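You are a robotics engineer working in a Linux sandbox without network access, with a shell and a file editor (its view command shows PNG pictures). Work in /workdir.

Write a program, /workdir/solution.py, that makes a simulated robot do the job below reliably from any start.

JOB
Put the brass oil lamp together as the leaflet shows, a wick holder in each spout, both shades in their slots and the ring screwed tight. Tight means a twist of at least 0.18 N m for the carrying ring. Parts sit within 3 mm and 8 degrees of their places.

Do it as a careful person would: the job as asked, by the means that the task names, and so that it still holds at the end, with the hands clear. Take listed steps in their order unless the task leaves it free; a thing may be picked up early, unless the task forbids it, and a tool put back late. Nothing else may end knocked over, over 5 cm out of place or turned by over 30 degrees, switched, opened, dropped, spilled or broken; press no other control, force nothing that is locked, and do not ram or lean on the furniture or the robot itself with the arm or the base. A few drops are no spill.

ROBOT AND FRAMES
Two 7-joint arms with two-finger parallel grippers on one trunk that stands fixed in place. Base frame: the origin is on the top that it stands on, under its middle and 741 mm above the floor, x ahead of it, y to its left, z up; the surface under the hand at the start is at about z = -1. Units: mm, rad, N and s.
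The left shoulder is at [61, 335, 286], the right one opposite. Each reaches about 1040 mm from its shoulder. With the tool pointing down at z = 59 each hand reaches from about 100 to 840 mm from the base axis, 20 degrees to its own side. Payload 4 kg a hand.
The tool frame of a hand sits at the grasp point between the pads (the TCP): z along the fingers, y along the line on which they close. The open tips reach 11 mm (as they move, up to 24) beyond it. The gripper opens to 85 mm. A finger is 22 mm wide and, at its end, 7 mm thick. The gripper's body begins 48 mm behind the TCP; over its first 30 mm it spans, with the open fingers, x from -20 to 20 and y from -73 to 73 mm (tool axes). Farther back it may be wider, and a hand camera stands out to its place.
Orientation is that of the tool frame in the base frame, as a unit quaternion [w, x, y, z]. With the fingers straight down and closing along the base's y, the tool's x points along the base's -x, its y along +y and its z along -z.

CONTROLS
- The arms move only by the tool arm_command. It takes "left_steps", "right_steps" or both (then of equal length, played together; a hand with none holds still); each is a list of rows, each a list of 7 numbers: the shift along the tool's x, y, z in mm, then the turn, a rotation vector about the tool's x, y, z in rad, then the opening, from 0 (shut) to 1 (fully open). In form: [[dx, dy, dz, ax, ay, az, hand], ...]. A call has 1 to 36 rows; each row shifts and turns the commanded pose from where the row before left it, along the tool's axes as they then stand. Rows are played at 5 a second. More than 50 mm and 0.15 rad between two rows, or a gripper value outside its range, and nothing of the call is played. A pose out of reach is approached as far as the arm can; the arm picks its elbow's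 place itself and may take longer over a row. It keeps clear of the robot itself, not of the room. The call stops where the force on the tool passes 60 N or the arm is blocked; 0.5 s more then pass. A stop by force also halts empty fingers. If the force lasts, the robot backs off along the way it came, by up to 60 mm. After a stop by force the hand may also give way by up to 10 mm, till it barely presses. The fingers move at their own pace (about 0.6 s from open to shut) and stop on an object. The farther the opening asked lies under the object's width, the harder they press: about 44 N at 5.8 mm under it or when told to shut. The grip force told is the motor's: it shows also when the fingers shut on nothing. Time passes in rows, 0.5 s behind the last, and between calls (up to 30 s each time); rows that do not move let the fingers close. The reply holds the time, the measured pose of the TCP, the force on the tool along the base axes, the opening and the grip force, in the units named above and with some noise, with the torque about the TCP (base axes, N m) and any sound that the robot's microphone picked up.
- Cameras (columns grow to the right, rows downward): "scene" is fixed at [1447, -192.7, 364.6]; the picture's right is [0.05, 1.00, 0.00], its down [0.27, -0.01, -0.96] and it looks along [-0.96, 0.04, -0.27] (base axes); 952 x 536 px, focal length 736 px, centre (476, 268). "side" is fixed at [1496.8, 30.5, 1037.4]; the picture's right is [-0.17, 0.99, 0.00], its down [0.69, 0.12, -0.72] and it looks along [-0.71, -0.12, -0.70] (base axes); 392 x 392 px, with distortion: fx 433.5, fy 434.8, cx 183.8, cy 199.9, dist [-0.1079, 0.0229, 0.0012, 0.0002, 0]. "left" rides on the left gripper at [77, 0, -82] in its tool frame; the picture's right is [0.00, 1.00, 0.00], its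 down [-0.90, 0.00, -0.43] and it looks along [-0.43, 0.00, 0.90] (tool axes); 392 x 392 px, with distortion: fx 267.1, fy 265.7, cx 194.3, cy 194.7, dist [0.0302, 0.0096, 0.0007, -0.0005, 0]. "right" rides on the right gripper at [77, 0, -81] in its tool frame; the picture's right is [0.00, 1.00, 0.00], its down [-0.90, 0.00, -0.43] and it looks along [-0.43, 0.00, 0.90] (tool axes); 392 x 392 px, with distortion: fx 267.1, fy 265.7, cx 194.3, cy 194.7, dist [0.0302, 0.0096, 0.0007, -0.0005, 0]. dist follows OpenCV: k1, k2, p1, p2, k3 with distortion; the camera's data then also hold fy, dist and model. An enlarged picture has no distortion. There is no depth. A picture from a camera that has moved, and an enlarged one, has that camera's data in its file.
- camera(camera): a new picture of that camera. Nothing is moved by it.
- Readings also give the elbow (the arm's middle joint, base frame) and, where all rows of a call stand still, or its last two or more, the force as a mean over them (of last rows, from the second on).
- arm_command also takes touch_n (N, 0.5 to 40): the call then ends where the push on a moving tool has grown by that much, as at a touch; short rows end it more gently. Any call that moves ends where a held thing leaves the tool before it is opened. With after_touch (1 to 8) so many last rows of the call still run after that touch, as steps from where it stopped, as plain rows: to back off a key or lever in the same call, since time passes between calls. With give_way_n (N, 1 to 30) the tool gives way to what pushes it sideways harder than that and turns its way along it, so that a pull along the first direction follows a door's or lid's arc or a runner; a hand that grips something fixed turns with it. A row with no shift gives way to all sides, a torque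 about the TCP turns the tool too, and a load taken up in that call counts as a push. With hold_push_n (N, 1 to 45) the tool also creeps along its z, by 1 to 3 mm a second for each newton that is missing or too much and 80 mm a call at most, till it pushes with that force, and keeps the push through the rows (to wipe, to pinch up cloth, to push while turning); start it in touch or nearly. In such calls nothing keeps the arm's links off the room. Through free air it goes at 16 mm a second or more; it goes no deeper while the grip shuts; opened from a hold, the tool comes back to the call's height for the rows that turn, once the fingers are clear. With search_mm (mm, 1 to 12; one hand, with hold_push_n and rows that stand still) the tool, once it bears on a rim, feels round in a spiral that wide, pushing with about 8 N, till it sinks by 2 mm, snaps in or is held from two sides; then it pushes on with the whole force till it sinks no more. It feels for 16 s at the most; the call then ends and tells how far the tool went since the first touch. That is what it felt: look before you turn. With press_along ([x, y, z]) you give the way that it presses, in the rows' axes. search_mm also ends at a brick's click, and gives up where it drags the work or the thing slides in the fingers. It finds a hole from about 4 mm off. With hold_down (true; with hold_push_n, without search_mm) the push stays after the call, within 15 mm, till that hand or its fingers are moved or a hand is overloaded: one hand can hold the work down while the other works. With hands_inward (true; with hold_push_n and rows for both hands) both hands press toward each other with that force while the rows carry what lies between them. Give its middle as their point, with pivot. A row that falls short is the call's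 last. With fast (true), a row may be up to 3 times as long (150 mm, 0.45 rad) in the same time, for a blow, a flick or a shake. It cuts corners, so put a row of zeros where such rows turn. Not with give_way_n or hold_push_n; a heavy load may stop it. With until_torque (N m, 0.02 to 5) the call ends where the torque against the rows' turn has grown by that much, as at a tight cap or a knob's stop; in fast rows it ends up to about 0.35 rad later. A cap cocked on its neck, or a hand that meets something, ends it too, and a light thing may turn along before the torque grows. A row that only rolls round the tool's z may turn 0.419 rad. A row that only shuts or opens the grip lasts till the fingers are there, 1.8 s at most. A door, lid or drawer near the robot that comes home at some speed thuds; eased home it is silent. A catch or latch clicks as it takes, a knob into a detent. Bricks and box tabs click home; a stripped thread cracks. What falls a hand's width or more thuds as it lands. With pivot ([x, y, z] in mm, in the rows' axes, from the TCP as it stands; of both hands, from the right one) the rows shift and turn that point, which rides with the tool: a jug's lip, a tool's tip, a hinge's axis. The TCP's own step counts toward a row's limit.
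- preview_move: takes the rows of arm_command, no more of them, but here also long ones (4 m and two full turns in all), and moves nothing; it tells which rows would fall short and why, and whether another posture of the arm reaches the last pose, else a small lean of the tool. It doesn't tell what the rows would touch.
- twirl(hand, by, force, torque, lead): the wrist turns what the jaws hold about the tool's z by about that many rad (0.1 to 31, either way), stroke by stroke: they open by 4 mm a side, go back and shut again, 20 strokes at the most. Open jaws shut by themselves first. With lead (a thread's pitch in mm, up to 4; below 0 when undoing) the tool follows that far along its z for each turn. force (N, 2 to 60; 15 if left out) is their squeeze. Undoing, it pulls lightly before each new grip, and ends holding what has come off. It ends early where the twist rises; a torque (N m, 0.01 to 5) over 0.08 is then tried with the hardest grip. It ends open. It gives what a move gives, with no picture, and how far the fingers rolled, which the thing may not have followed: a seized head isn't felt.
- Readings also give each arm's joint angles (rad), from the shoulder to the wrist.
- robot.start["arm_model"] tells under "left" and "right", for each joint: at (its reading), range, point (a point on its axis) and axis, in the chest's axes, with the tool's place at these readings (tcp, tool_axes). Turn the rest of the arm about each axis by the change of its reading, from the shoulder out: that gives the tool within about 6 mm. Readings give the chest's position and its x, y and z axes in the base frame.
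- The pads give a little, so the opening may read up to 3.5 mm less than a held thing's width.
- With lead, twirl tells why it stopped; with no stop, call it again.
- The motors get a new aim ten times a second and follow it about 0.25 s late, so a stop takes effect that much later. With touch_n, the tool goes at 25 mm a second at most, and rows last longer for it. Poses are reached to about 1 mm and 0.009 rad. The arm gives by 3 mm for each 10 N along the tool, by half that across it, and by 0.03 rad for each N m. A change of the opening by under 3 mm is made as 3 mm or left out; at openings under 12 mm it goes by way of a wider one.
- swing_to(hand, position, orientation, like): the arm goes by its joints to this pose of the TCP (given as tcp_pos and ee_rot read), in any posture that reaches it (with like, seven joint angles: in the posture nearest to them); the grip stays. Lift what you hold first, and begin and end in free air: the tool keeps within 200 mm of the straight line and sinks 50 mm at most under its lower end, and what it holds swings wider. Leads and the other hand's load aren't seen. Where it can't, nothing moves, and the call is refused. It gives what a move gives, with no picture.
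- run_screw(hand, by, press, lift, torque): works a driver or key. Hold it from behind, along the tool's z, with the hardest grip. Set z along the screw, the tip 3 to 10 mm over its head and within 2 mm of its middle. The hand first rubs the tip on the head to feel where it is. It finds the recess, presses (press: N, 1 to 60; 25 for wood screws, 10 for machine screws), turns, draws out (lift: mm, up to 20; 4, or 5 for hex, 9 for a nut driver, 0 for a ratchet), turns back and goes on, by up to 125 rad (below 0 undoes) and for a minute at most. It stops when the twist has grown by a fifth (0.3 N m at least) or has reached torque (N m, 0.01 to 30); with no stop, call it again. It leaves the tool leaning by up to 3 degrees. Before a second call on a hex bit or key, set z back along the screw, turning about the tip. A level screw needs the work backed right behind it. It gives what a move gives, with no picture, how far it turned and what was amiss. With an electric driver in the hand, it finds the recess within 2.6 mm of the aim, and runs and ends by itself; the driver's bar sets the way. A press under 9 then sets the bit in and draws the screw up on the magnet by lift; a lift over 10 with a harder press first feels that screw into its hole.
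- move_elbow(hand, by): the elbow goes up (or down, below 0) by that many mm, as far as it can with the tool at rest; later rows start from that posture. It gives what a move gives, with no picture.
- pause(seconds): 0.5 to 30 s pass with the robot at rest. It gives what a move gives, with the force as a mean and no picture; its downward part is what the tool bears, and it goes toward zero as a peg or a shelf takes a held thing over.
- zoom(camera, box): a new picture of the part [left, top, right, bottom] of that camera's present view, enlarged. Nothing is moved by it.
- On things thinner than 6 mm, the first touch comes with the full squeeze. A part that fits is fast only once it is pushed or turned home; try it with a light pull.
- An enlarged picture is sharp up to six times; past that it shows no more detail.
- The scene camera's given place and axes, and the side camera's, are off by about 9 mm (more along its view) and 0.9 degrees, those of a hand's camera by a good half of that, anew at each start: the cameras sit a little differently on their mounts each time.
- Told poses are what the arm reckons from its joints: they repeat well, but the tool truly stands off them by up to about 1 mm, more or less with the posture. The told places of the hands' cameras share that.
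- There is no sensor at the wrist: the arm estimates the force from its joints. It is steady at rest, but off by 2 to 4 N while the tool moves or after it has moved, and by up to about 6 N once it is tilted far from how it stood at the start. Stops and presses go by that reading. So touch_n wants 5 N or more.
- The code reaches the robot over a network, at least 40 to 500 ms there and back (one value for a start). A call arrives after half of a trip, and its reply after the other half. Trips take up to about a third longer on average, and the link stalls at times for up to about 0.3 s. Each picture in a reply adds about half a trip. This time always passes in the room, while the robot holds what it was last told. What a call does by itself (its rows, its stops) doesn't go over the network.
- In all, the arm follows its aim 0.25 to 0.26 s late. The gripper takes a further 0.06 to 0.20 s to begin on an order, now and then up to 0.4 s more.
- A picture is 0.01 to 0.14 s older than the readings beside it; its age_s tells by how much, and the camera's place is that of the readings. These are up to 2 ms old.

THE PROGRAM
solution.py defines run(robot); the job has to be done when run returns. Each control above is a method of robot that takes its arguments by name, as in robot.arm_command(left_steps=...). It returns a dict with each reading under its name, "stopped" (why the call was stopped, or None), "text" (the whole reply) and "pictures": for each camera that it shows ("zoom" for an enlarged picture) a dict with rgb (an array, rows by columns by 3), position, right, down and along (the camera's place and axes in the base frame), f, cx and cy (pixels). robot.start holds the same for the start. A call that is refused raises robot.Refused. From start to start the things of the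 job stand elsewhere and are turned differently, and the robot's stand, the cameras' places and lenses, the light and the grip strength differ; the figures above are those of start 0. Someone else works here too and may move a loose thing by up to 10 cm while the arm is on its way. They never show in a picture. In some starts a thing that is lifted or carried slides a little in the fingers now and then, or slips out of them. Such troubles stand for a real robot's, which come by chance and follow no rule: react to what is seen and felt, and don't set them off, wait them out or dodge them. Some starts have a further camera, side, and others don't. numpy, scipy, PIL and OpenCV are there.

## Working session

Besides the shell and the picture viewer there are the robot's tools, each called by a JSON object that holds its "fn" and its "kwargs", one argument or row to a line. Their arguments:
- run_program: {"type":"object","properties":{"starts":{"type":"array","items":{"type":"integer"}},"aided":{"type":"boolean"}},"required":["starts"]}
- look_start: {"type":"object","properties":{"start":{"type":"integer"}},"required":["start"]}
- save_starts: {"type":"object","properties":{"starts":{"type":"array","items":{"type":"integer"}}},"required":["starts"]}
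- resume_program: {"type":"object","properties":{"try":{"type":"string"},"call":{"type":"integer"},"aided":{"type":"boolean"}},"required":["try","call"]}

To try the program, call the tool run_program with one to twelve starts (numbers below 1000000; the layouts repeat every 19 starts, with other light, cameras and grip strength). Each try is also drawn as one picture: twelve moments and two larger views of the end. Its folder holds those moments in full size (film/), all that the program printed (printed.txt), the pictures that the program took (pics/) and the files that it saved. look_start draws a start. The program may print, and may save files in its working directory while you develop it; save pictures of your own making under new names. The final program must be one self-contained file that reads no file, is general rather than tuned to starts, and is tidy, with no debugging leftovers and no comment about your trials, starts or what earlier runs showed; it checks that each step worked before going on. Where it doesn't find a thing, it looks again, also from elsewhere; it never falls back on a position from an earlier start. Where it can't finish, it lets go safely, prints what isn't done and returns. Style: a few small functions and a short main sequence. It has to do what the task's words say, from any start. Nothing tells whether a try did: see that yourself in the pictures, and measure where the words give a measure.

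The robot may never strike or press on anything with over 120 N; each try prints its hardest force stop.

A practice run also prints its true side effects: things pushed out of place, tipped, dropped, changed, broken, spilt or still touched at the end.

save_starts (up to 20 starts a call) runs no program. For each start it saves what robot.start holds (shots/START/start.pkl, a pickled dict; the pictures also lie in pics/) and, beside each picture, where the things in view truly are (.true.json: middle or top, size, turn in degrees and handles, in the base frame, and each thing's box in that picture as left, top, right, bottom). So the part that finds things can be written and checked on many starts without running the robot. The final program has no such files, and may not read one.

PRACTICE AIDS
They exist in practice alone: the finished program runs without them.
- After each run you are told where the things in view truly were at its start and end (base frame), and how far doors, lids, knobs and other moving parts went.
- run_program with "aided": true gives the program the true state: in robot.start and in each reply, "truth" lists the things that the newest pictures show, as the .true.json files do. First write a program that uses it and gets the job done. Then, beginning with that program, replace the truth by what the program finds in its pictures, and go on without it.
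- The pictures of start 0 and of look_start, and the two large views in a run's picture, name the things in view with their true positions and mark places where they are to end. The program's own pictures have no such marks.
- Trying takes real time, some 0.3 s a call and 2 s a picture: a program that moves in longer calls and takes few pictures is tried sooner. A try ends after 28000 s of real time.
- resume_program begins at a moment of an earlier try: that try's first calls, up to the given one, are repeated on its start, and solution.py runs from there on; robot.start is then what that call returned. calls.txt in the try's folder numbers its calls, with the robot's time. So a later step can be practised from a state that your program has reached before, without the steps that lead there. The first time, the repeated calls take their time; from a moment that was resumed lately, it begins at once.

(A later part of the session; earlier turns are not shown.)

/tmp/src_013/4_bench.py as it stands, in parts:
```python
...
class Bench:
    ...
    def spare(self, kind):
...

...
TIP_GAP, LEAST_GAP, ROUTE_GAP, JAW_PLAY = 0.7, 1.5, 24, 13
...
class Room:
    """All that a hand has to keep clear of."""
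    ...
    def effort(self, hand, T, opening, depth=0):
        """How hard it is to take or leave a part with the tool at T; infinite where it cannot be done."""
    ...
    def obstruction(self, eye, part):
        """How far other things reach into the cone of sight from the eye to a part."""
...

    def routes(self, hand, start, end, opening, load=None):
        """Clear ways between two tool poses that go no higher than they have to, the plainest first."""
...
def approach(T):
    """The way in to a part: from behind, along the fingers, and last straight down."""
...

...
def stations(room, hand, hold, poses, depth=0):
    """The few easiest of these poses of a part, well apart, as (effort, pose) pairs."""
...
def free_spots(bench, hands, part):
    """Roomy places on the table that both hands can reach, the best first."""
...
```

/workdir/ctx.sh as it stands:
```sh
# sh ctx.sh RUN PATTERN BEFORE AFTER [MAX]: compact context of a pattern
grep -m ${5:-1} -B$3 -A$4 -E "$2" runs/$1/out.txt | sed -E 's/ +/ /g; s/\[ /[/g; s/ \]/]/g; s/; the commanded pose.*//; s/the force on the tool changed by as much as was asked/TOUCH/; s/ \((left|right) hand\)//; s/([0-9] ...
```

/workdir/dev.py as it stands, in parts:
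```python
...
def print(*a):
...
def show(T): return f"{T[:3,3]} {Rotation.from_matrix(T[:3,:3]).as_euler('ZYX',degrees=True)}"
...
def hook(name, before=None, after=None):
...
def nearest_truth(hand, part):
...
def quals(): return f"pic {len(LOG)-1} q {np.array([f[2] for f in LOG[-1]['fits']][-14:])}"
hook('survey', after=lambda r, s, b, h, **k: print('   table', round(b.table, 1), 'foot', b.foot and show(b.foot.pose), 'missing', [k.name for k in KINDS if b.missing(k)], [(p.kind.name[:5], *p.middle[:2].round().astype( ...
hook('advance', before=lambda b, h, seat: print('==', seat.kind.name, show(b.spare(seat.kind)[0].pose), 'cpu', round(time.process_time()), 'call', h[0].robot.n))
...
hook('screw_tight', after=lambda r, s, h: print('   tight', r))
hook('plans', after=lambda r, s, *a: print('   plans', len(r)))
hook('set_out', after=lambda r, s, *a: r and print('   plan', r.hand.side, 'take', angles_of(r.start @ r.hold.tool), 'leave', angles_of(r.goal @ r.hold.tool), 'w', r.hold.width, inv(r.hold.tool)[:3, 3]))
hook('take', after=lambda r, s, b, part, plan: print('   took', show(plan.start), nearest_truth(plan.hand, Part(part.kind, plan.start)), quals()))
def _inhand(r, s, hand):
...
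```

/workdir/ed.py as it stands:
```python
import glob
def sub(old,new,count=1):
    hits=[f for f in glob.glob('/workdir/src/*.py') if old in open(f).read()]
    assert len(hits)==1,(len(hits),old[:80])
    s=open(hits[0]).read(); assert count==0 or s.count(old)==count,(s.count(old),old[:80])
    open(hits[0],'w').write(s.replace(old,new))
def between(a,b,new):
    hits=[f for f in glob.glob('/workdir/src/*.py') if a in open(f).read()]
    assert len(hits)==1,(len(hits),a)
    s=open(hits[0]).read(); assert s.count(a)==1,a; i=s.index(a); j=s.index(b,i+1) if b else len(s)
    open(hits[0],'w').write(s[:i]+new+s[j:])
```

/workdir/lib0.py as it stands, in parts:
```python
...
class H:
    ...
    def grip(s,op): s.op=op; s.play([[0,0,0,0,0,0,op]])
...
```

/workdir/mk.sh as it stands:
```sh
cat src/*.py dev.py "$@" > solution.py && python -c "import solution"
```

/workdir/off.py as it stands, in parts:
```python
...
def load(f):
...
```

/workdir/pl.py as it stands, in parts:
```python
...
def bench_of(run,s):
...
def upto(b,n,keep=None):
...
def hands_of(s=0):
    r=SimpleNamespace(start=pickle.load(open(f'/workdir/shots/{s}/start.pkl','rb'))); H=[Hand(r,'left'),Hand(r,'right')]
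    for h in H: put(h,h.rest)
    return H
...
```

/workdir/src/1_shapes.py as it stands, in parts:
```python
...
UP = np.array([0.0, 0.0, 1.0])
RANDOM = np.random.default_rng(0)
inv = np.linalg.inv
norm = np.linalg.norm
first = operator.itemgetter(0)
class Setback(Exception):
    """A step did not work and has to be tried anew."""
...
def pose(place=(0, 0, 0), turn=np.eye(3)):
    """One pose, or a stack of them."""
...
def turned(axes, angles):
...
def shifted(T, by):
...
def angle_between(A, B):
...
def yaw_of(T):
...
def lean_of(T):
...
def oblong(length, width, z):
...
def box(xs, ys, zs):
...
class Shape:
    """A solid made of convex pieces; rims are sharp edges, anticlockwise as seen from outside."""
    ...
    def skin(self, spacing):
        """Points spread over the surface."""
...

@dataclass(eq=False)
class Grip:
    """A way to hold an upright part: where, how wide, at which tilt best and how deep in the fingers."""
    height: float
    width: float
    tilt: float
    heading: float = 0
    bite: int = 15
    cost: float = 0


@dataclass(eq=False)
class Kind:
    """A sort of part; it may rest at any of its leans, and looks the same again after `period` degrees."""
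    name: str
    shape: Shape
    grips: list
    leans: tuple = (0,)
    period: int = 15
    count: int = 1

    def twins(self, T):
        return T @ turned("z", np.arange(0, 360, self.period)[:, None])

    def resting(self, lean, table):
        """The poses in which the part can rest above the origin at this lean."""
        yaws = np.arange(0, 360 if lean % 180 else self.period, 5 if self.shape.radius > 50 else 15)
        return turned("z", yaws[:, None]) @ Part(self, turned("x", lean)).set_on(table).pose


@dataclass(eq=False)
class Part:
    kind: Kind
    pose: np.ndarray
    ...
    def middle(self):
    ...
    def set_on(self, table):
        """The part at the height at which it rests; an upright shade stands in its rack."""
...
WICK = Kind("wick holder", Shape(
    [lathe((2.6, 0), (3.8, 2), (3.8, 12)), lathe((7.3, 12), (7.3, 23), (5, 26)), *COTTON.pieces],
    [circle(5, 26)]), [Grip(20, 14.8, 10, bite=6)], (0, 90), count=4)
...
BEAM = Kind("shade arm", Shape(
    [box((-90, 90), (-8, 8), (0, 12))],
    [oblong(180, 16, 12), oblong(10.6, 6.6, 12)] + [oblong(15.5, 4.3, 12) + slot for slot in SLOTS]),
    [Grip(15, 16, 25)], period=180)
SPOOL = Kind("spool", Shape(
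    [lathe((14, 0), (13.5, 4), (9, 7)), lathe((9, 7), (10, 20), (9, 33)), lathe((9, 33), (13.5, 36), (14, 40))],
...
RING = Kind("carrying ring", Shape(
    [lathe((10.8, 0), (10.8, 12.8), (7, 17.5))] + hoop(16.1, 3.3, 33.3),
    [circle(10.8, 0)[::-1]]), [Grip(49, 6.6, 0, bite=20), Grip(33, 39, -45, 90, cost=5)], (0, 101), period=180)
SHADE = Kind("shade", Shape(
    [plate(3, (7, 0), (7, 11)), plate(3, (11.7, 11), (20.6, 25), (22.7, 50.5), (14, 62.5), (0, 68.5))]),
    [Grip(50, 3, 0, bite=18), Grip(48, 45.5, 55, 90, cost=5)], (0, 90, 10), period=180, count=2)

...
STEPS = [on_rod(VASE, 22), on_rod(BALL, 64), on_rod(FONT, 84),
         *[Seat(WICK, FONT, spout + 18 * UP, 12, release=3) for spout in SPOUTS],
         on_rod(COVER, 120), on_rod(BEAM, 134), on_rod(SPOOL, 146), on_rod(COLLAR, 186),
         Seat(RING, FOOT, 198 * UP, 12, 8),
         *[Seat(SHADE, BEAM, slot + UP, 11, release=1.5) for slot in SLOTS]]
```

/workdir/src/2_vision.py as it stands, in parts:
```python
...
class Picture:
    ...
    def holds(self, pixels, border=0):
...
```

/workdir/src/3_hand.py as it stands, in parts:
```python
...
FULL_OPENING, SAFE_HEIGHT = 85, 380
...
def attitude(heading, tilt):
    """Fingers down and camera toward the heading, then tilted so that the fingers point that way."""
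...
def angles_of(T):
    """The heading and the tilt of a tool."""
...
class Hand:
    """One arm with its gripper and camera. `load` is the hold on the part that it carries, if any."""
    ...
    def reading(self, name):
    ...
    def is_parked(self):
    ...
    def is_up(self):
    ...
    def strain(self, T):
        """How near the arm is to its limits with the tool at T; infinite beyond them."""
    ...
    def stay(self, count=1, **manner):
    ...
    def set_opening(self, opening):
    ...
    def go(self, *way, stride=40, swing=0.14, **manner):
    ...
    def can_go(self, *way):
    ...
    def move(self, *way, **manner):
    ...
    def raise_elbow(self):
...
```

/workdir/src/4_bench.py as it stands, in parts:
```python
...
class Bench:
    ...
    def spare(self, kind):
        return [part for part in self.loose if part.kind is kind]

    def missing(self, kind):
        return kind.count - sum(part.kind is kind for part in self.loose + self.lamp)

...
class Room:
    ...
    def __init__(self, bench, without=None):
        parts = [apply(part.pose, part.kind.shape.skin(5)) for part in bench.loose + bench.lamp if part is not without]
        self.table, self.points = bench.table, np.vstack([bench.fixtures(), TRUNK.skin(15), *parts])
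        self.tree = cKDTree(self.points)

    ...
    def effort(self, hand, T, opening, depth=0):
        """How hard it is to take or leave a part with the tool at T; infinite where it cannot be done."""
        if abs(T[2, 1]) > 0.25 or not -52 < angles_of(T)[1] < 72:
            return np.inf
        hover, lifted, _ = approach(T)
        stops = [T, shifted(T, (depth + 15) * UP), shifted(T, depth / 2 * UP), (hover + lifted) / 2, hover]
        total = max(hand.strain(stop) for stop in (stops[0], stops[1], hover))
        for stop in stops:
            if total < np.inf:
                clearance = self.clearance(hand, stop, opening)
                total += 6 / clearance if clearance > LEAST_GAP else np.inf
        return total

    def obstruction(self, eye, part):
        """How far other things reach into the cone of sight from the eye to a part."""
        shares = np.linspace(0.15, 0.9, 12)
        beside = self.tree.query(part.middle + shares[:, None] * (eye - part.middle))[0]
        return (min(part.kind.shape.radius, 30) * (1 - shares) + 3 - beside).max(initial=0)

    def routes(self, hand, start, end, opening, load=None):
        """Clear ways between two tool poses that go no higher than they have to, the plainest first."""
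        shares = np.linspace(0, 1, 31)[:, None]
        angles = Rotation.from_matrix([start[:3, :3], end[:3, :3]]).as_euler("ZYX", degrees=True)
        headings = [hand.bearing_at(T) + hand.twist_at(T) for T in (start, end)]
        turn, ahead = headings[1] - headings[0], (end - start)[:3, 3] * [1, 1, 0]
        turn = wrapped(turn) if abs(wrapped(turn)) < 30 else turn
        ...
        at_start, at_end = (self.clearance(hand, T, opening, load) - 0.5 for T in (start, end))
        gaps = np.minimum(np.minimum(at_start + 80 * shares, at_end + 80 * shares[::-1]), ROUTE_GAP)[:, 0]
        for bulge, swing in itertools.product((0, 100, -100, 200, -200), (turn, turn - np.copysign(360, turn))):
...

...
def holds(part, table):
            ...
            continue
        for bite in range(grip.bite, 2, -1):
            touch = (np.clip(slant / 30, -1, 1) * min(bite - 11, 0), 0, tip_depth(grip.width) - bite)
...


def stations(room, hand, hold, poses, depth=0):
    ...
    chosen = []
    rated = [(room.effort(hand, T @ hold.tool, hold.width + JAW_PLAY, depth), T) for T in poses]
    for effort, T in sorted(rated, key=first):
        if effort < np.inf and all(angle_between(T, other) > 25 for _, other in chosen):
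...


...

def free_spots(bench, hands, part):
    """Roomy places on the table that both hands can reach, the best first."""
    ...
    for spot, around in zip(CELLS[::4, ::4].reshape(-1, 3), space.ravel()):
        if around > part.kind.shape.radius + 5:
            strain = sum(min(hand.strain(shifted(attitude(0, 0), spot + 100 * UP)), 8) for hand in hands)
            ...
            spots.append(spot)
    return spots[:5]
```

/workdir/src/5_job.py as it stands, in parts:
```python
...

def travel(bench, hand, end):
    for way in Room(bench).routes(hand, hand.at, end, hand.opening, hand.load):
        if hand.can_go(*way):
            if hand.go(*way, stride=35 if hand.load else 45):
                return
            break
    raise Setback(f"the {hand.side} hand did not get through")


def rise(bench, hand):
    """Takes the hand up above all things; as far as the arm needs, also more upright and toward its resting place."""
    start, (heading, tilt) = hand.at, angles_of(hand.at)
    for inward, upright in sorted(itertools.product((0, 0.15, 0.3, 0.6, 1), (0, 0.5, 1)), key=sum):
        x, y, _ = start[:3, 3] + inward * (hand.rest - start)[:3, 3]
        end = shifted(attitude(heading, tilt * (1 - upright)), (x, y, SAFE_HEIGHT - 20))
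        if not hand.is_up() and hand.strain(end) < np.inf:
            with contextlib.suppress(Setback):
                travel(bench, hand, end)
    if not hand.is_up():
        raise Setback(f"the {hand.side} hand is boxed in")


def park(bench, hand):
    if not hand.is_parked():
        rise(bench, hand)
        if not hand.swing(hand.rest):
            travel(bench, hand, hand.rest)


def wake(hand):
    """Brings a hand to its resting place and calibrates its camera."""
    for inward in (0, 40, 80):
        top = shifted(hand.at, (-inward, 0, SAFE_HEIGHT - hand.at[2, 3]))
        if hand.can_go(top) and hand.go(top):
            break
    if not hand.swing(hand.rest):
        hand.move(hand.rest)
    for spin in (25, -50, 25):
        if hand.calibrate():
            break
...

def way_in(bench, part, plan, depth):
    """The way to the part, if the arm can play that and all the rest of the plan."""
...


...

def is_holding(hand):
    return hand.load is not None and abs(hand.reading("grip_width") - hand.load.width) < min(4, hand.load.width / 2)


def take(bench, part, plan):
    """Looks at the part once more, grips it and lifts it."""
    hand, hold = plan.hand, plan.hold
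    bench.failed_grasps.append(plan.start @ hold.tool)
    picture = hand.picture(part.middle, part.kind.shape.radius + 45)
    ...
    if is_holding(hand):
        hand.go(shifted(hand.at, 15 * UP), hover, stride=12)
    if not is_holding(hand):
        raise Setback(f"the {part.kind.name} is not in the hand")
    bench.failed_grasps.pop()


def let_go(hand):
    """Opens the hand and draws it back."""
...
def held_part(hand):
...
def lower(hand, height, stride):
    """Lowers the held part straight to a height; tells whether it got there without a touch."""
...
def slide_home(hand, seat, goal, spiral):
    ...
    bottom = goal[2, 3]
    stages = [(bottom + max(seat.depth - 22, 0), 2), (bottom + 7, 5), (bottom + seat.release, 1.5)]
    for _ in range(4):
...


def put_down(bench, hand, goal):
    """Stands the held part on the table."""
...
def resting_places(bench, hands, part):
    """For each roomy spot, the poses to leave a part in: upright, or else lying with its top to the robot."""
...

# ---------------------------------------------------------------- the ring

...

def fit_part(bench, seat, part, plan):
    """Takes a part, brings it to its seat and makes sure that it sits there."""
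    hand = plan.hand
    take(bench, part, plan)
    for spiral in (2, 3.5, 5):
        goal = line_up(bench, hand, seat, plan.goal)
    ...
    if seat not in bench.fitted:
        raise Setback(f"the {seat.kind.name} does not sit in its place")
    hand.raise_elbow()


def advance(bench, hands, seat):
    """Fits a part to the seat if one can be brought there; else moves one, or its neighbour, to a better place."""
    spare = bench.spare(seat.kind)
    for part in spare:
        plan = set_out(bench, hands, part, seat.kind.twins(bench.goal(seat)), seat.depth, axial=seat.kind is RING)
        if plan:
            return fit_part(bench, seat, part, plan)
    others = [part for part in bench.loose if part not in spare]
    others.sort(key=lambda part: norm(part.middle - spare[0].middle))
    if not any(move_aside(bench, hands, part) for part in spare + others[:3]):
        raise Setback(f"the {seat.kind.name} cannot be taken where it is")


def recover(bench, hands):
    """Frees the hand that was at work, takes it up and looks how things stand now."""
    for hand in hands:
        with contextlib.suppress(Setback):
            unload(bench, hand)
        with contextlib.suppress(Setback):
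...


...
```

```bash
cd /workdir; cat > /tmp/e1.py <<'EOF'
import sys; sys.path.insert(0,'/workdir')
from ed import *
sub("(bottom + max(seat.depth - 22, 0), 2)","(bottom + max(seat.depth - 22, 7), 2)")
sub("12, release=3)","12, release=1)")
sub("11, release=1.5)","11, release=1)")
between("@dataclass(eq=False)\nclass Plan:","def free_spots",'''@dataclass(eq=False)
class Plan:
    """How a hand brings a part from one pose to another: onto a seat, or else onto the table."""
    hand: Hand
    hold: Hold
    part: Part
    start: np.ndarray
    goal: np.ndarray
    seat: Seat
    cost: float


def plans(bench, hands, part, goals, seat=None, surcharge=0):
    """Ways to bring a part to one of the goals in one hold; the ring's seat needs a hold that can spin it."""
    def drawbacks(hand, T):
        failures = sum(norm((T - old)[:3, 3]) < 15 and angle_between(T, old) < 20 for old in bench.failed_grasps)
        hidden = room.obstruction((approach(T)[0] @ hand.mount)[:3, 3], part)
        return 4 * failures + hidden + angle_between(hand.at, T) / 240

    room, found = Room(bench, without=part), []
    for hold, hand in itertools.product(holds(part, bench.table), hands):
        if seat and part.kind is RING and lean_of(hold.tool) < 179:
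            continue
        starts = stations(room, hand, hold, part.kind.twins(part.pose))
        ends = stations(room, hand, hold, goals, seat.depth if seat else 0) if starts else []
        for taking, start in starts:
            cost = surcharge + hold.cost + taking + drawbacks(hand, start @ hold.tool)
            found += [Plan(hand, hold, part, start, goal, seat, cost + leaving + angle_between(start, goal) / 120)
                      for leaving, goal in ends]
    return found


''')
sub("shares = np.linspace(0.15, 0.9, 12)","shares = np.linspace(0.12, 0.9, 30)")
sub("TRUNK.skin(15)","TRUNK.skin(10)")
EOF
python /tmp/e1.py; ls /tmp/chart_*; cat > /tmp/c1.py <<'EOF'
import sys; sys.path.insert(0,'/workdir')
from pl import *
for s in map(int,sys.argv[1:]):
    b=bench_of('013',s); H=hands_of(); out=[]; t0=time.time()
    for seat in STEPS:
        part=b.spare(seat.kind)[0]
        P=plans(b,H,part,seat.kind.twins(b.goal(seat)),seat)
        out.append(f"{seat.kind.name[:4]}{'L' if lean_of(part.pose)>20 else ''} {min([p.cost for p in P],default=99):.0f}")
        b.loose.remove(part); b.fitted[seat]=Part(seat.kind,b.goal(seat))
    print(s,' | '.join(out),round(time.time()-t0))
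EOF
python /tmp/c1.py 1 2 3 5 6 7 & python /tmp/c1.py 8 9 10 11 13 19; wait
```

```text
/tmp/chart_6.pkl
1 vase 7 | ball 8 | font 15 | wick 13 | wick 11 | wick 6 | wick 8 | font 21 | shad 7 | spoo 6 | coll 6 | carrL 99 | shad 6 | shad 5 11
2 vase 6 | ball 8 | font 6 | wick 6 | wick 6 | wick 5 | wick 6 | font 7 | shad 7 | spoo 5 | coll 6 | carrL 99 | shad 5 | shad 5 13
3 vase 6 | ball 6 | font 6 | wick 6 | wick 5 | wick 6 | wick 5 | font 6 | shad 8 | spoo 5 | coll 6 | carrL 99 | shad 5 | shad 6 12
5 vase 6 | ball 7 | font 7 | wick 7 | wick 7 | wick 6 | wick 6 | font 7 | shad 9 | spoo 5 | coll 8 | carrL 99 | shad 6 | shad 5 11
6 vase 6 | ball 9 | font 7 | wickL 99 | wick 6 | wick 6 | wick 6 | font 7 | shad 7 | spoo 5 | coll 6 | carrL 99 | shad 5 | shad 5 12
7 vase 6 | ball 7 | font 6 | wick 11 | wick 6 | wick 5 | wick 7 | font 15 | shad 7 | spoo 5 | coll 9 | carrL 99 | shad 5 | shad 5 12
8 vase 7 | ball 8 | font 7 | wick 6 | wick 12 | wick 6 | wick 6 | font 6 | shad 8 | spoo 5 | coll 6 | carrL 99 | shad 6 | shad 6 14
9 vase 6 | ball 7 | font 7 | wick 7 | wick 6 | wick 6 | wick 6 | font 6 | shad 7 | spoo 5 | coll 6 | carrL 99 | shad 5 | shad 5 15
10 vase 7 | ball 8 | font 6 | wick 5 | wick 5 | wick 6 | wick 6 | font 6 | shad 9 | spoo 5 | coll 6 | carrL 99 | shad 5 | shad 5 14
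11 vase 6 | ball 9 | font 6 | wick 7 | wick 6 | wick 6 | wick 6 | font 11 | shad 7 | spoo 5 | coll 6 | carrL 99 | shad 5 | shad 5 13
13 vase 6 | ball 7 | font 6 | wick 6 | wick 6 | wick 6 | wick 11 | font 7 | shad 7 | spoo 5 | coll 6 | carrL 99 | shad 5 | shad 5 12
19 vase 6 | ball 8 | font 7 | wick 6 | wick 6 | wick 6 | wick 7 | font 7 | shad 7 | spoo 5 | coll 9 | carrL 99 | shad 5 | shad 5 13
```

```bash
cd /workdir; cat > /tmp/e2.py <<'EOF'
import sys; sys.path.insert(0,'/workdir')
from ed import *
between("def resting_places","def move_aside",'''def resting_places(bench, hands, part):
    """For each roomy spot, the poses to leave a part in: upright, or else lying with its top to the robot."""
    leans = part.kind.leans[part.kind is SHADE:2]
    for lean, spot in itertools.product(leans, free_spots(bench, hands, part)):
        resting = part.kind.resting(lean, bench.table)[0]
        spins = range(0, 360 if lean else 1, max(part.kind.period, 180))
        poses = [pose(spot) @ turned("z", yaw) @ resting @ turned("z", spin + 90 * (part.kind.period < 90))
                 for yaw in range(0, 360, 15) for spin in spins]
        yield lean, [T for T in poses if not lean or T[0, 2] < -0.6]


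''')
EOF
python /tmp/e2.py; cat > /tmp/c2.py <<'EOF'
import sys; sys.path.insert(0,'/workdir')
from pl import *
def best(b,H,part):
    out=[]
    for lean,goals in resting_places(b,H,part):
        P=plans(b,H,part,goals); p=min(P,key=lambda p:p.cost,default=None); out.append((lean,p))
    return out
def d(p): return p and f"{p.cost:.0f} {p.hand.side[0]} {angles_of(p.start@p.hold.tool).round()} {angles_of(p.goal@p.hold.tool).round()} st {p.hand.strain(p.start@p.hold.tool):.1f} {p.hand.strain(p.goal@p.hold.tool):.1f} at {p.goal[:2,3].round()}"
for s in map(int,sys.argv[1:]):
    b=bench_of('013',s); H=hands_of(); t0=time.time(); upto(b,11); part=b.spare(RING)[0]
    o=best(b,H,part)
    print(s,part.middle[:2].round(),[p and round(p.cost) for _,p in o],round(time.time()-t0),'s',d(min([p for l,p in o if p and not l],key=lambda p:p.cost,default=None)))
EOF
python /tmp/c2.py 1 2 3 5 6 7 & python /tmp/c2.py 8 9 10 11 13 19; wait; for s in 1 2 3 7 8 9 10 11 13 19; do grep -A12 "== carr" runs/013_start$s/out.txt | grep "   plan " | cut -c1-75 | tr -s ' ' | tr '\n' ';'; echo; done
```

```text
8 [297. 127.] [None, None, None, None, None, 15, 14, 15, 14, 14] 5 s None
9 [188. 280.] [None, None, None, None, None, 17, 18, 17, 17, 17] 3 s None
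10 [ 68. 218.] [14, 14, 16, 15, 14, 16, 16, 17, 17, None] 2 s 14 l [33. 56.] [ 45. -45.] st 3.2 1.0 at [300. 130.]
11 [388. 102.] [23, 23, 23, 24, 23, 13, 14, 14, 18, 14] 6 s 23 l [-88. -41.] [-90.  60.] st 1.1 0.9 at [ 520. -130.]
13 [192. 206.] [None, None, None, None, None, 30, 31, 31, 30, 29] 2 s None
19 [391.  73.] [17, 17, 17, 17, 18, 14, 14, 14, 16, 15] 6 s 17 l [56. 61.] [ 45. -40.] st 1.7 0.9 at [360. 150.]
1 [308. 313.] [None, None, None, None, None, 18, 18, 18, 18, 19] 4 s None
2 [498.  77.] [12, 12, 13, 13, 13, 13, 14, 13, 16, 13] 6 s 12 l [-94.  56.] [-150.  -45.] st 1.1 1.1 at [320. -10.]
3 [197. 249.] [None, None, None, None, None, 16, 17, 16, 16, 16] 3 s None
5 [291. 156.] [17, 18, 18, 17, 18, 14, 14, 14, 15, 14] 5 s 17 l [80. 51.] [ 60. -50.] st 2.0 1.0 at [400.  10.]
6 [259. 193.] [14, 13, 14, 14, 13, 18, 15, 18, 15, 20] 4 s 13 l [-106.   56.] [-165.  -45.] st 2.0 1.2 at [480.  30.]
7 [366. 171.] [19, 19, 19, 19, 19, 13, 14, 14, 14, 14] 6 s 19 l [61. 51.] [ 75. -50.] st 1.5 1.0 at [480.  50.]
 plan right take [-46.2 -5.13] leave [-45. -4.] w 39 [32.73 0. 8.2; plan right take [-45. 16.] leave [-45. 16.] w 39 [29.14 -0. 21.68]; plan right take [-45. 16.] leave [-30. 16.] w 39 [29.14 -0. 21.68]; plan right take [-30. 16.] leave [-0. 16.] w 39 [29.14 -0. 21.68]; plan right take [180. -31.] leave [120. 70.] w 39 [-25.01 -0. 29.09; plan right take [30. 0.] leave [92.26 0. ] w 6.6 [ 0. -0. 53.62];
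 plan left take [-92.15 55.54] leave [-135. -45.] w 39 [17.33 -0. 41.; plan right take [-45. 0.] leave [28.33 0. ] w 6.6 [ 0. -0. 53.62;
 plan right take [6.92 0.36] leave [-0. 1.] w 39 [32.44 0. 11.08]; plan right take [-0. 51.] leave [-30. -50.] w 39 [19.28 -0. 39.02]; plan right take [60. 0.] leave [30.52 0. ] w 6.6 [ 0. -0. 53.62];
 plan left take [60.77 50.48] leave [ 75. -50.] w 39 [19.28 -0. 39.02]; plan right take [-15. 0.] leave [-66.88 0. ] w 6.6 [ 0. -0. 53.;
 plan right take [60.98 25.37] leave [15. 26.] w 39 [26.8 -0. 26.35]; plan left take [15. 56.] leave [ 75. -45.] w 39 [17.33 -0. 41.14]; plan right take [-15. 0.] leave [18.75 0. ] w 6.6 [ 0. -0. 53.62;
 plan right take [-56.44 -4.65] leave [-30. -4.] w 39 [32.65 0. 8.2; plan right take [-30. 31.] leave [-45. 31.] w 39 [25.01 -0. 29.09]; plan right take [-45. 56.] leave [-60. -45.] w 39 [17.33 -0. 41.14]; plan left take [30. 0.] leave [-41.7 0. ] w 6.6 [ 0. -0. 53.62];
 plan left take [32.31 55.12] leave [ 45. -45.] w 39 [17.33 -0. 41.14]; plan right take [165. -36.] leave [165. 65.] w 39 [-23.91 -0. 31.75;
 plan right take [92.1 50.35] leave [150. -50.] w 39 [19.28 -0. 39.02]; plan right take [60. 0.] leave [84.37 0. ] w 6.6 [ 0. -0. 53.62];
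 plan right take [127.66 20.52] leave [-30. 21.] w 39 [28.39 -0. 23.5; plan right take [-30. 51.] leave [-15. -50.] w 39 [19.28 -0. 39.02]; plan right take [75. 0.] leave [32.83 0. ] w 6.6 [ 0. -0. 53.62];
 plan left take [56.8 55.69] leave [ 75. -45.] w 39 [17.33 -0. 41.14]; plan right take [-15. 0.] leave [-35.97 0. ] w 6.6 [ 0. -0. 53.;
```

```bash
cd /workdir; awk '/== carr/{f=1} f' runs/013_start1/out.txt | grep -E "^==|plan|preview|!!" | tr -s ' ' | cut -c1-110 | uniq -c | head -44 | tr '\n' ';' | tr -s ' '; cat > /tmp/c3.py <<'EOF'
import sys; sys.path.insert(0,'/workdir')
from pl import *
for s in map(int,sys.argv[1:]):
    b=bench_of('013',s); H=hands_of(); upto(b,11); part=b.spare(RING)[0]; spots=free_spots(b,H,part); print(s,b.foot.pose[:2,3])
    for spot in spots[:3]:
        out=[]
        for heading in range(-180,180,30):
            part.pose=pose(spot)@turned('z',heading-90)@RING.resting(101,b.table)[0]
            goals=next(resting_places(b,H,part))[1]
            p=min(plans(b,H,part,goals),key=lambda p:p.cost,default=None); out.append(f"{heading}:"+(f"{p.cost:.0f}{p.hand.side[0]}" if p else '-'))
        print('  ',spot[:2],*out)
EOF
echo; python /tmp/c3.py 1 9 > /tmp/o1 & python /tmp/c3.py 10 13; wait; cat /tmp/o1
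```

```text
 1 == carrying ring [324.52 298.54 3.31] [-136.2 0.11 99.87] cpu 73 call 428; 6 plans 0; 1 plans 69; 1 plan right take [-46.2 -5.13] leave [-45. -4.] w 39 [32.73 0. 8.27]; 1 == carrying ring [280. 150. 3.52] [-135. 0. 101.] cpu 77 call 451; 6 plans 0; 1 plans 78; 1 plan right take [-45. 16.] leave [-45. 16.] w 39 [29.14 -0. 21.68]; 1 == carrying ring [280. 30. 3.52] [-135. 0. 101.] cpu 81 call 471; 6 plans 0; 1 plans 89; 1 plan right take [-45. 16.] leave [-30. 16.] w 39 [29.14 -0. 21.68]; 1 == carrying ring [280. 150. 3.52] [-120. 0. 101.] cpu 86 call 517; 6 plans 0; 1 plans 78; 1 plan right take [-30. 16.] leave [-0. 16.] w 39 [29.14 -0. 21.68]; 1 == carrying ring [280. 30. 3.52] [-90. 0. 101.] cpu 90 call 537; 1 plans 0; 1 plans 7; 1 plan right take [180. -31.] leave [120. 70.] w 39 [-25.01 -0. 29.09]; 1 == carrying ring [280. 150. -9.52] [30. 0. 0.] cpu 92 call 557; 1 plans 16; 1 plan right take [30. 0.] leave [92.26 0. ] w 6.6 [ 0. -0. 53.62]; 1 == shade [156.5 152.7 -4.48] [106.68 -0.24 0.61] cpu 95 call 631; 1 plans 60; 1 plan right take [106.68 0.24] leave [87.38 0. ] w 3 [ 0. -0. 56.54]; 1 !! take the shade is not as it was; 1 !! advance the shade is not as it was; 1 == shade [176.89 84.44 -4.49] [106.75 -0.09 0.66] cpu 96 call 640; 1 plans 78; 1 plan right take [106.75 0.09] leave [87.38 0. ] w 3 [ 0. -0. 56.54]; 1 == shade [152.8 153.08 -4.53] [106.64 -0.15 0.2 ] cpu 105 call 692; 1 plans 31; 1 plan right take [-73.36 4.85] leave [-92.65 5. ] w 3 [-4.36 -0. 56.35];
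10 [405. -79.]
   [300. 130.] -180:14l -150:14l -120:13l -90:15l -60:29r -30:- 0:- 30:38l 60:27l 90:24l 120:- 150:-
   [480.  70.] -180:28l -150:18l -120:13l -90:12l -60:20l -30:13r 0:12r 30:- 60:- 90:- 120:14r 150:27r
   [-120.  110.] -180:26r -150:- -120:- -90:- -60:- -30:31r 0:16r 30:15l 60:19l 90:- 120:- 150:-
13 [ 424. -165.]
   [280. -50.] -180:- -150:25l -120:29l -90:- -60:- -30:18r 0:27l 30:14l 60:- 90:33l 120:- 150:-
   [240.  10.] -180:- -150:50l -120:- -90:- -60:31r -30:26r 0:- 30:40l 60:33l 90:18l 120:- 150:26r
   [340. 150.] -180:15l -150:14l -120:13l -90:13l -60:29r -30:- 0:- 30:- 60:- 90:- 120:- 150:13r
1 [ 171. -132.]
   [280. 130.] -180:14l -150:14l -120:13l -90:16l -60:- -30:- 0:29r 30:34r 60:- 90:14l 120:13r 150:13r
   [280.  50.] -180:14l -150:13l -120:13l -90:24r -60:27r -30:- 0:35r 30:- 60:- 90:26l 120:13r 150:13r
   [320. 190.] -180:15l -150:14l -120:13l -90:13l -60:- -30:- 0:- 30:- 60:23l 90:13r 120:13r 150:14r
9 [ 243. -117.]
   [340.  30.] -180:16l -150:14l -120:13l -90:14l -60:28r -30:35r 0:26r 30:- 60:- 90:- 120:13r 150:13r
   [320. 210.] -180:15l -150:14l -120:14l -90:13l -60:- -30:- 0:27r 30:31r 60:32l 90:20r 120:13r 150:14r
   [440.  70.] -180:25l -150:15l -120:13l -90:13l -60:17r -30:13r 0:13r 30:24l 60:24l 90:13r 120:13r 150:16r
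```

```bash
cd /workdir; for s in 1 2 3 5 7 8 9; do grep -A30 "== shade arm" runs/013_start$s/out.txt | grep " stay " | head -1 | sed -E 's/.* w ([0-9.]+) .*/\1/' | tr '\n' ' '; done; echo; grep -h "stay" runs/013_start5/out.txt | sed -E 's/.* w ([0-9.]+) .*/\1/' | tail -30 | tr '\n' ' '; echo; W=170 sh ctx.sh 013_start10 "boxed in" 16 1
```

```text
15.9 16.0 16.0 16.0 15.8 16.0 15.8 
27.9 14.8 27.6 48.8 62.0 16.0 28.9 85.2 12.0 28.9 85.2 12.0 28.9 85.2 12.0 28.9 85.2 12.0 28.9 85.2 85.2 85.2 85.2 85.2 85.2 85.2 85.2 12.0 28.9 85.2 
#439 preview 12 right hand would fall short: row 1 (row 1: joint 6 at its end (1 is at the shoulder); short by 90.0 mm and 0.05 rad; another posture of the arm reaches th
#440 preview 12 right hand would fall short: row 1, 2, 7, 8, 10, 11, 12 (row 1: joint 6 at its end (1 is at the shoulder); short by 120.0 mm and 0.05 rad; no clear postur
#441 preview 12 right hand would fall short: row 1, 2, 3, 4, 5, 6, 7, 8, 9, 10, 11, 12 (row 1: joint 6 at its end (1 is at the shoulder); short by 120.0 mm and 0.05 rad; 
#442 preview 12 right hand would fall short: row 1, 11, 12 (row 1: joint 6 at its end (1 is at the shoulder); short by 110.0 mm and 0.05 rad; no clear posture reaches the
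#443 preview 12 right hand would fall short: row 1, 2, 3, 4, 5, 6, 7, 8, 9, 10, 11, 12 (row 1: joint 6 at its end (1 is at the shoulder); short by 120.0 mm and 0.05 rad; 
#444 preview 12 right hand would fall short: row 1, 11, 12 (row 1: joint 6 at its end (1 is at the shoulder); short by 110.0 mm and 0.05 rad; no clear posture reaches the
#445 preview 12 right hand would fall short: row 1 (row 1: joint 6 at its end (1 is at the shoulder); short by 86.0 mm and 0.05 rad; another posture of the arm reaches th
#446 preview 12 right hand would fall short: row 1, 2, 3 (row 1: joint 6 at its end (1 is at the shoulder); short by 86.0 mm and 0.05 rad; another posture of the arm reac
#447 preview 12 right hand would fall short: row 1 (row 1: joint 6 at its end (1 is at the shoulder); short by 86.0 mm and 0.05 rad; another posture of the arm reaches th
#448 preview 12 right hand would fall short: row 1, 2, 3, 4, 5, 6, 7 (row 1: joint 6 at its end (1 is at the shoulder); short by 20.0 mm and 0.05 rad; another posture of 
#449 preview 12 right hand would fall short: row 1 (row 1: joint 6 at its end (1 is at the shoulder); short by 86.0 mm and 0.05 rad; another posture of the arm reaches th
#450 preview 12 right hand would fall short: row 1, 2 (row 1: joint 6 at its end (1 is at the shoulder); short by 120.0 mm and 0.05 rad; another posture of the arm reache
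#451 preview 12 right hand would fall short: row 1, 2, 3, 4 (row 1: joint 6 at its end (1 is at the shoulder); short by 120.0 mm and 0.05 rad; another posture of the arm 
#452 preview 12 right hand would fall short: row 1 (row 1: joint 6 at its end (1 is at the shoulder); short by 110.0 mm and 0.05 rad; another posture of the arm reaches t
#453 preview 12 right hand would fall short: row 1, 2, 3, 4, 5, 6, 7, 8 (row 1: joint 6 at its end (1 is at the shoulder); short by 120.0 mm and 0.05 rad; another posture
#454 preview 12 right hand would fall short: row 1 (row 1: joint 6 at its end (1 is at the shoulder); short by 110.0 mm and 0.05 rad; another posture of the arm reaches t
 !! set_out the right hand is boxed in
 !! advance the right hand is boxed in
```

```bash
cd /workdir; cat > /tmp/e3.py <<'EOF'
import sys; sys.path.insert(0,'/workdir')
from ed import *
# routes
sub("def routes(self, hand, start, end, opening, load=None):","def routes(self, hand, start, end, opening, load=None, margin=ROUTE_GAP):")
sub("at_end + 80 * shares[::-1]), ROUTE_GAP)","at_end + 80 * shares[::-1]), margin)")
between("def travel(","def park(",'''def travel(bench, hand, end):
    room = Room(bench)
    ways = (way for margin in (ROUTE_GAP, 10) for way in room.routes(hand, hand.at, end, hand.opening, hand.load, margin))
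    way = next((way for way in ways if hand.can_go(*way)), None)
    if not (way and hand.go(*way, stride=35 if hand.load else 45)):
        raise Setback(f"the {hand.side} hand did not get through")


def ease(bench, hand):
    """Takes the arm a little away from its limits."""
    def clearance(T):
        return room.clearance(hand, T, hand.opening, hand.load)

    room, start = Room(bench), hand.at
    steps = start @ pose(RANDOM.normal(0, 25, (100, 3))) @ turned("y", RANDOM.normal(0, 10, (100, 1)))
    for T in sorted(steps, key=lambda T: min(hand.strain(T), 20) + abs(angles_of(T)[1]) / 10 - T[2, 3] / 50):
        if min(clearance(T), clearance((start + T) / 2)) >= min(clearance(start), 10) and hand.can_go(T):
            hand.go(T, stride=15)
            break
    hand.raise_elbow()


def rise(bench, hand):
    """Takes the hand up above all things; as far as the arm needs, also more upright and toward its resting place."""
    for _ in range(6):
        start, (heading, tilt) = hand.at, angles_of(hand.at)
        for inward, upright in sorted(itertools.product((0, 0.15, 0.3, 0.6, 1), (0, 0.5, 1)), key=sum):
            x, y, _ = start[:3, 3] + inward * (hand.rest - start)[:3, 3]
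            end = shifted(attitude(heading, tilt * (1 - upright)), (x, y, SAFE_HEIGHT - 20))
            if not hand.is_up() and hand.strain(end) < np.inf:
                with contextlib.suppress(Setback):
                    travel(bench, hand, end)
        if hand.is_up():
            return
        ease(bench, hand)
    raise Setback(f"the {hand.side} hand is boxed in")


''')
# beam on edge
sub('''SPOOL = Kind("spool"''','''BEAM_ON_EDGE = Kind(BEAM.name, Shape([box((-90, 90), (-6, 6), (0, 16))], [oblong(180, 12, 16)]),
                    [Grip(16, 12, 0, bite=5)], period=180)
SPOOL = Kind("spool"''')
sub("return [part for part in self.loose if part.kind is kind]","return [part for part in self.loose if part.kind.name == kind.name]")
sub("return kind.count - sum(part.kind is kind for part in self.loose + self.lamp)","return kind.count - len(self.spare(kind)) - sum(part.kind is kind for part in self.lamp)")
sub("if abs(T[2, 1]) > 0.25 or not -52 < angles_of(T)[1] < 72:","if not -52 < angles_of(T)[1] < 72:")
sub('''    rated = [(room.effort(hand, T @ hold.tool, hold.width + JAW_PLAY, depth), T) for T in poses]
''','''    level = [T for T in poses if abs((T @ hold.tool)[2, 1]) < 0.25 or hold.kind is BEAM_ON_EDGE]
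    rated = [(room.effort(hand, T @ hold.tool, hold.width + JAW_PLAY, depth), T) for T in level]
''')
sub("if around > part.kind.shape.radius + 5:","if around > part.kind.shape.radius + 5 and spot[0] > 150:")
between("def way_in(","def is_holding",'''def way_in(bench, plan):
    """The way to the part, if the arm can play that and all the rest of the plan."""
    hand, hold, opening = plan.hand, plan.hold, plan.hold.width + JAW_PLAY
    taking, leaving = approach(plan.start @ hold.tool), approach(plan.goal @ hold.tool)
    above = shifted(leaving[2], (plan.seat.depth + 15 if plan.seat else 20) * UP)
    ways = itertools.islice(Room(bench).routes(hand, hand.at, taking[0], opening), 3)
    way = next((way for way in ways if hand.can_go(*way, *taking[1:])), None)
    carries = itertools.islice(Room(bench, plan.part).routes(hand, taking[0], above, hold.width, hold), 3)
    if way and any(hand.can_go(*way, taking[2], *carry, *leaving[::-1]) for carry in carries):
        return way
    return None


def set_out(bench, hands, options):
    """Brings a hand before the part by the easiest of the plans that works, and gives that plan, if any."""
    options = sorted(options, key=lambda plan: plan.cost)
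    for _ in range(min(len(options), 20)):
        plan = options.pop(0)
        hand = plan.hand
        park(bench, hands[hand is hands[0]])
        way = way_in(bench, plan)
        if not way and not hand.is_parked():
            park(bench, hand)
            way = way_in(bench, plan)
        if way:
            hand.opening = plan.hold.width + JAW_PLAY
            hand.move(*way, stride=45)
            return plan
        options.sort(key=lambda other: other.hand is hand and angle_between(other.start, plan.start) < 20
                     and abs(angles_of(other.hold.tool)[1] - angles_of(plan.hold.tool)[1]) < 15)
    return None


''')
sub("< min(4, hand.load.width / 2)","< min(3, hand.load.width / 2)")
sub('''def take(bench, part, plan):
    """Looks at the part once more, grips it and lifts it."""
    hand, hold = plan.hand, plan.hold
''','''def take(bench, plan):
    """Looks at the part once more, grips it and lifts it."""
    hand, hold, part = plan.hand, plan.hold, plan.part
''')
sub('''        hand.go(shifted(hand.at, 15 * UP), hover, stride=12)
''','''        hand.go(shifted(hand.at, 15 * UP), hover, stride=12)
    elif part.kind is BEAM and 10 < hand.reading("grip_width") < 14:
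        bench.loose.append(Part(BEAM_ON_EDGE, plan.start))
''')
between("def resting_places","# ---------------------------------------------------------------- the ring",'''def tip_over(bench, hand, goal):
    """Leans the shade arm, which lay on its side, so far on the table that it falls flat as the fingers draw back."""
    travel(bench, hand, shifted(goal, 20 * UP) @ hand.load.tool)
    lower(hand, goal[2, 3] - 3, 1.5)
    bench.loose.append(Part(BEAM, pose(goal[:3, 3]) @ turned("z", yaw_of(goal))).set_on(bench.table))
    hand.set_opening(hand.load.width + 4)
    hand.load = None
    hand.move(hand.at @ pose((0, 0, -70)), stride=6)


def unload(bench, hand):
    """Frees the hand, leaving what it still holds on the table."""
    if is_holding(hand):
        kind, spots = hand.load.kind, free_spots(bench, [hand], held_part(hand))
        for lean, spot in itertools.product(kind.leans[kind is SHADE:2], spots):
            goals = [twin for T in resting_poses(bench, kind, lean, spot) for twin in kind.twins(T)[:24 if lean else 1]]
            for _, goal in stations(Room(bench), hand, hand.load, goals) if is_holding(hand) else []:
                if is_holding(hand):
                    with contextlib.suppress(Setback):
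                        put_down(bench, hand, goal)
    if hand.load and not is_holding(hand):
        let_go(hand)


''')
sub('''def fit_part(bench, seat, part, plan):
    """Takes a part, brings it to its seat and makes sure that it sits there."""
    hand = plan.hand
    take(bench, part, plan)
''','''def fit_part(bench, plan):
    """Brings the held part to its seat and makes sure that it sits there."""
    hand, seat = plan.hand, plan.seat
''')
between("def advance(","def recover(",'''def advance(bench, hands, seat):
    """Fits a part to the seat if one can be brought there; else moves one, or its neighbour, to a better place."""
    tries = (set_out(bench, hands, [plan for plan in options if plan.cost < limit])
             for limit in (30, np.inf) for options in choices(bench, hands, seat))
    plan = next(filter(None, tries), None)
    if not plan:
        raise Setback(f"the {seat.kind.name} cannot be taken where it is")
    take(bench, plan)
    if plan.seat:
        fit_part(bench, plan)
    elif plan.part.kind is BEAM_ON_EDGE:
        tip_over(bench, plan.hand, plan.goal)
    else:
        put_down(bench, plan.hand, plan.goal)
    plan.hand.raise_elbow()


''')
sub('''does not sit in its place")
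    hand.raise_elbow()
''','''does not sit in its place")
''')
sub('''    return spots[:5]
''','''    return spots[:5]


def resting_poses(bench, kind, lean, spot):
    return pose(spot) @ turned("z", np.arange(0, 360, 15)[:, None]) @ kind.resting(lean, bench.table)[0]


def plans_to_stand(bench, hands, part, spots):
    """Ways to stand a part upright on one of the spots; a shade arm on its edge is leaned past its balance."""
    lean = 52 if part.kind is BEAM_ON_EDGE else 0
    return [plan for spot in spots for plan in plans(bench, hands, part, resting_poses(bench, part.kind, lean, spot))]


def plans_to_lay(bench, hands, part, spots):
    """Ways to lay a part down anew, such that it is easy to raise from there."""
    rated = []
    for spot in spots:
        for T in resting_poses(bench, part.kind, part.kind.leans[1], spot)[::2]:
            onward = plans_to_stand(bench, hands, Part(part.kind, T), [spot])
            rated.append((min((plan.cost for plan in onward), default=50), T))
    return [plan for cost, T in sorted(rated, key=first)[:20]
            for plan in plans(bench, hands, part, part.kind.twins(T), surcharge=cost - min(map(first, rated)))]


def choices(bench, hands, seat):
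    """Lists of plans that help to fill a seat, the most direct first."""
    spare = bench.spare(seat.kind)
    for part in spare:
        yield plans(bench, hands, part, seat.kind.twins(bench.goal(seat)) if part.kind is seat.kind else [], seat)
    neighbours = [(norm(part.middle - spare[0].middle) - part.kind.shape.radius, part)
                  for part in bench.loose if part not in spare]
    for part in spare + [part for distance, part in sorted(neighbours, key=first) if distance < 70]:
        spots = free_spots(bench, hands, part)
        if part.kind is not SHADE:
            yield plans_to_stand(bench, hands, part, spots)
        if lean_of(part.pose) > 20:
            yield plans_to_lay(bench, hands, part, spots)
''')
EOF
python /tmp/e3.py
python - <<'EOF'
s=open('/workdir/dev.py').read()
s=s.replace("lambda r, s, b, part, plan: print('   took', show(plan.start), nearest_truth(plan.hand, Part(part.kind, plan.start)), quals())","lambda r, s, b, plan: print('   took', show(plan.start), nearest_truth(plan.hand, Part(plan.part.kind, plan.start)), quals())")
s=s.replace("hook('plans', after=lambda r, s, *a: print('   plans', len(r)))\n","")
s=s.replace("hook('set_out', after=lambda r, s, *a: r and print('   plan', r.hand.side,","hook('set_out', before=lambda b, h, o: print('   plans', len(o)), after=lambda r, s, *a: r and print('   plan', r.part.kind.name, 'fit' if r.seat else 'aside', round(r.cost), r.hand.side,")
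open('/workdir/dev.py','w').write(s)
EOF
grep -h " stay " runs/013_start{1,2,3,7,8,9,11,13,19}/out.txt | sed -E 's/.* w ([0-9.]+) .*/\1/' | sort -n | awk '{k=int($1*2+.5)/2; c[k]++} END{for(k in c) print k":"c[k]}' | sort -n | tr '\n' ' '
sh mk.sh; (time python mock.py 6) 2>&1 | tail -8 & python mock.py 1 | tail -5; wait; for s in 6 1; do grep -E "plan |!!|Trace|Error" /tmp/mock$s/out.txt | tr -s ' ' | cut -c1-90 | grep -vE "plan (vase|ball|spool|collar|shade|font)"; done
```

```text
0:9 2.5:2 3:15 3.5:1 6.5:85 7:95 14.5:8 15:28 16:28 19:4 19.5:5 27:1 27.5:39 28:3 28.5:3 29:9 31:3 31.5:9 32:7 38.5:2 39:21 39.5:6 40.5:2 41:5 41.5:3 44.5:12 45:6 45.5:1 48:3 48.5:4 49:2 51.5:2 52:1 52.5:23 53:2 54.5:2 55:38 55.5:60 61.5:3 62:3 62.5:3 68.5:1 69:8 84.5:5 85:11 85.5:8 The lamp is put together.

real	2m8.736s
user	2m1.079s
sys	0m6.394s
The lamp is put together.
 hook error TypeError('<lambda>() takes 4 positional arguments but 5 were given')
 plan wick holder fit 6 left take [-45. 10.] leave [-36.24 10. ] w 14.8 [-5.14 -0. 38.3 ]
 plan wick holder fit 5 left take [-15. 10.] leave [-21.22 10. ] w 14.8 [-5.14 -0. 38.3 ]
 plan wick holder fit 6 right take [45. 10.] leave [53.69 10. ] w 14.8 [-5.14 -0. 38.3 ]
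 plan wick holder fit 16 right take [-105.75 60.33] leave [-66.26 -30. ] w 14.8 [ 4. -0. 3
 plan carrying ring aside 13 left take [-105.76 56.52] leave [-105. -45.] w 39 [16.33 -0. 
 plan carrying ring fit 5 right take [-15. 0.] leave [-35.75 0. ] w 6.6 [ 0. -0. 53.62]
 hook error TypeError('<lambda>() takes 4 positional arguments but 5 were given')
 hook error TypeError('<lambda>() takes 4 positional arguments but 5 were given')
 plan wick holder fit 12 left take [-135. 40.] leave [-134.91 40. ] w 14.8 [-17.86 -0. 33.
 plan wick holder fit 6 left take [-120. 10.] leave [-104.84 10. ] w 14.8 [-5.14 -0. 38.3 
 plan wick holder fit 7 right take [165. 10.] leave [165.11 10. ] w 14.8 [-5.14 -0. 38.3 ]
 plan wick holder fit 8 left take [-90. -10.] leave [-44.92 -10. ] w 14.8 [ 5.14 -0. 38.3 
 plan carrying ring aside 18 right take [-46.96 -8.63] leave [-0. -9.] w 39 [32.74 0. 6.52
 plan carrying ring aside 12 right take [-0. 56.] leave [-75. -45.] w 39 [17.33 -0. 41.14]
 plan carrying ring fit 5 right take [15. 0.] leave [90.06 0. ] w 6.6 [ 0. -0. 53.62]
```

```bash
cd /workdir; sed -i "s/hook('survey', after=lambda r, s, b, h, \*\*k:/hook('survey', after=lambda r, s, b, h, *a:/" dev.py; cat > /tmp/c4.py <<'EOF'
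import sys; sys.path.insert(0,'/workdir')
from pl import *
def d(p): return p and f"{p.part.kind.name} {p.cost:.0f} {p.hand.side[0]} {angles_of(p.start@p.hold.tool).round()} {angles_of(p.goal@p.hold.tool).round()} at {p.goal[:3,3].round()} lean {lean_of(p.goal):.0f}"
def go(b,seat):
    H=hands_of()
    for i in range(4):
        t0=time.time(); p=next((min(o,key=lambda p:p.cost) for lim in (30,1e9) for o in choices(b,H,seat) if any(p.cost<lim for p in o)),None); print('  ',d(p),round(time.time()-t0),'s')
        if not p or p.seat or p.part.kind is BEAM_ON_EDGE: break
        p.part.pose=p.goal
b=bench_of('013',6); w=[p for p in b.spare(WICK) if lean_of(p.pose)>20][0]; upto(b,6,w); go(b,STEPS[6])
b=bench_of('013',5); upto(b,8); b.spare(BEAM)[0].kind=BEAM_ON_EDGE; go(b,STEPS[8])
b=bench_of('013',13); upto(b,11); go(b,STEPS[11])
b=bench_of('013',2); upto(b,12)
b.loose=b.loose[:1]
for yaw in (0,90,180,270):
    b.loose[0].pose=pose((420,120,0))@turned('z',yaw)@SHADE.resting(90,b.table)[0]; print(yaw); go(b,STEPS[12])
EOF
python /tmp/c4.py
cat > inject.py <<'EOF'

# practice only: lets parts fall after the lift, to exercise the recovery
_go, DROPPED = Hand.go, []
def go(self, *way, **k):
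    global DICE
    if k.get('stride') == 12 and self.load:
        if 'DICE' not in globals(): DICE = np.random.default_rng(int(abs(self.robot.start['pictures']['scene']['position'][0]) * 100) + SEED)
        kind = self.load.kind
        if kind not in DROPPED and DICE.random() < CHANCE.get(kind.name, 0.3) and kind is not BEAM_ON_EDGE:
            DROPPED.append(kind); u = DICE.uniform(0.4, 1); T = way[0] * (1 - u) + way[1] * u
            if kind is BEAM and DICE.random() < 0.6: T = T @ inv(self.load.tool) @ turned('x', 65) @ self.load.tool
            if self.can_go(way[0], T):
                _go(self, way[0], T, **k); print('   INJECT', kind.name)
                self.set_opening(self.load.width + 5); self.stay(2); self.set_opening(0)
                return False
    return _go(self, *way, **k)
Hand.go = go
SEED, CHANCE = 0, {'shade': 0.7, 'wick holder': 0.5, 'shade arm': 0.4, 'font': 0.2}
EOF
```

```text
   wick holder 18 l [74. 20.] [60. 20.] at [480.  50.   2.] lean 90 20 s
   wick holder 12 l [ 60. -40.] [-96.  50.] at [ 425. -145.   97.] lean 0 0 s
   shade arm 7 r [-66.   0.] [-15.   0.] at [ 600. -390.    5.] lean 52 1 s
   carrying ring 30 r [127.  21.] [30. 21.] at [440.  30.   3.] lean 101 35 s
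   carrying ring 13 l [30. 56.] [ 45. -45.] at [340. 150. -10.] lean 0 2 s
   carrying ring 5 r [-45.   0.] [33.  0.] at [ 424. -165.  188.] lean 0 0 s
0
   None 7 s
90
   None 7 s
180
   None 7 s
270
   None 7 s
```

```bash
cd /workdir; cat > /tmp/e4.py <<'EOF'
import sys; sys.path.insert(0,'/workdir')
from ed import *
sub("for bite in range(grip.bite, 2, -1):","for bite in [*range(grip.bite, 2, -1), *[2, 1, 0.5] * (part.kind is SHADE)]:")
sub("Grip(48, 45.5, 55, 90, cost=5)], (0, 90, 10)","Grip(48, 45.5, 55, 90, cost=5)], (0, 90, 10, 75, 105)")
EOF
python /tmp/e4.py; sed -i '/^b=bench_of(.013.,\(6\|5\|13\))/d' /tmp/c4.py; python /tmp/c4.py; sh mk.sh inject.py; python mock.py 2 | tail -12
```

```text
0
   shade 20 r [-90. -20.] [-60.  70.] at [496. -88. 130.] lean 0 0 s
90
   shade 13 l [ -0. -35.] [-60.  55.] at [496. -88. 130.] lean 0 0 s
180
   shade 13 l [ 90. -35.] [-60.  55.] at [496. -88. 130.] lean 0 0 s
270
   shade 14 r [180. -35.] [-60.  55.] at [496. -88. 130.] lean 0 0 s
Setback: the wick holder is not in the hand.
Setback: the font cover is not in the hand.
Setback: the shade arm is not in the hand.
Setback: the shade arm is not as it was.
Setback: the shade arm does not sit in its place.
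Not fitted: shade arm, spool, collar, carrying ring, shade, shade.
```

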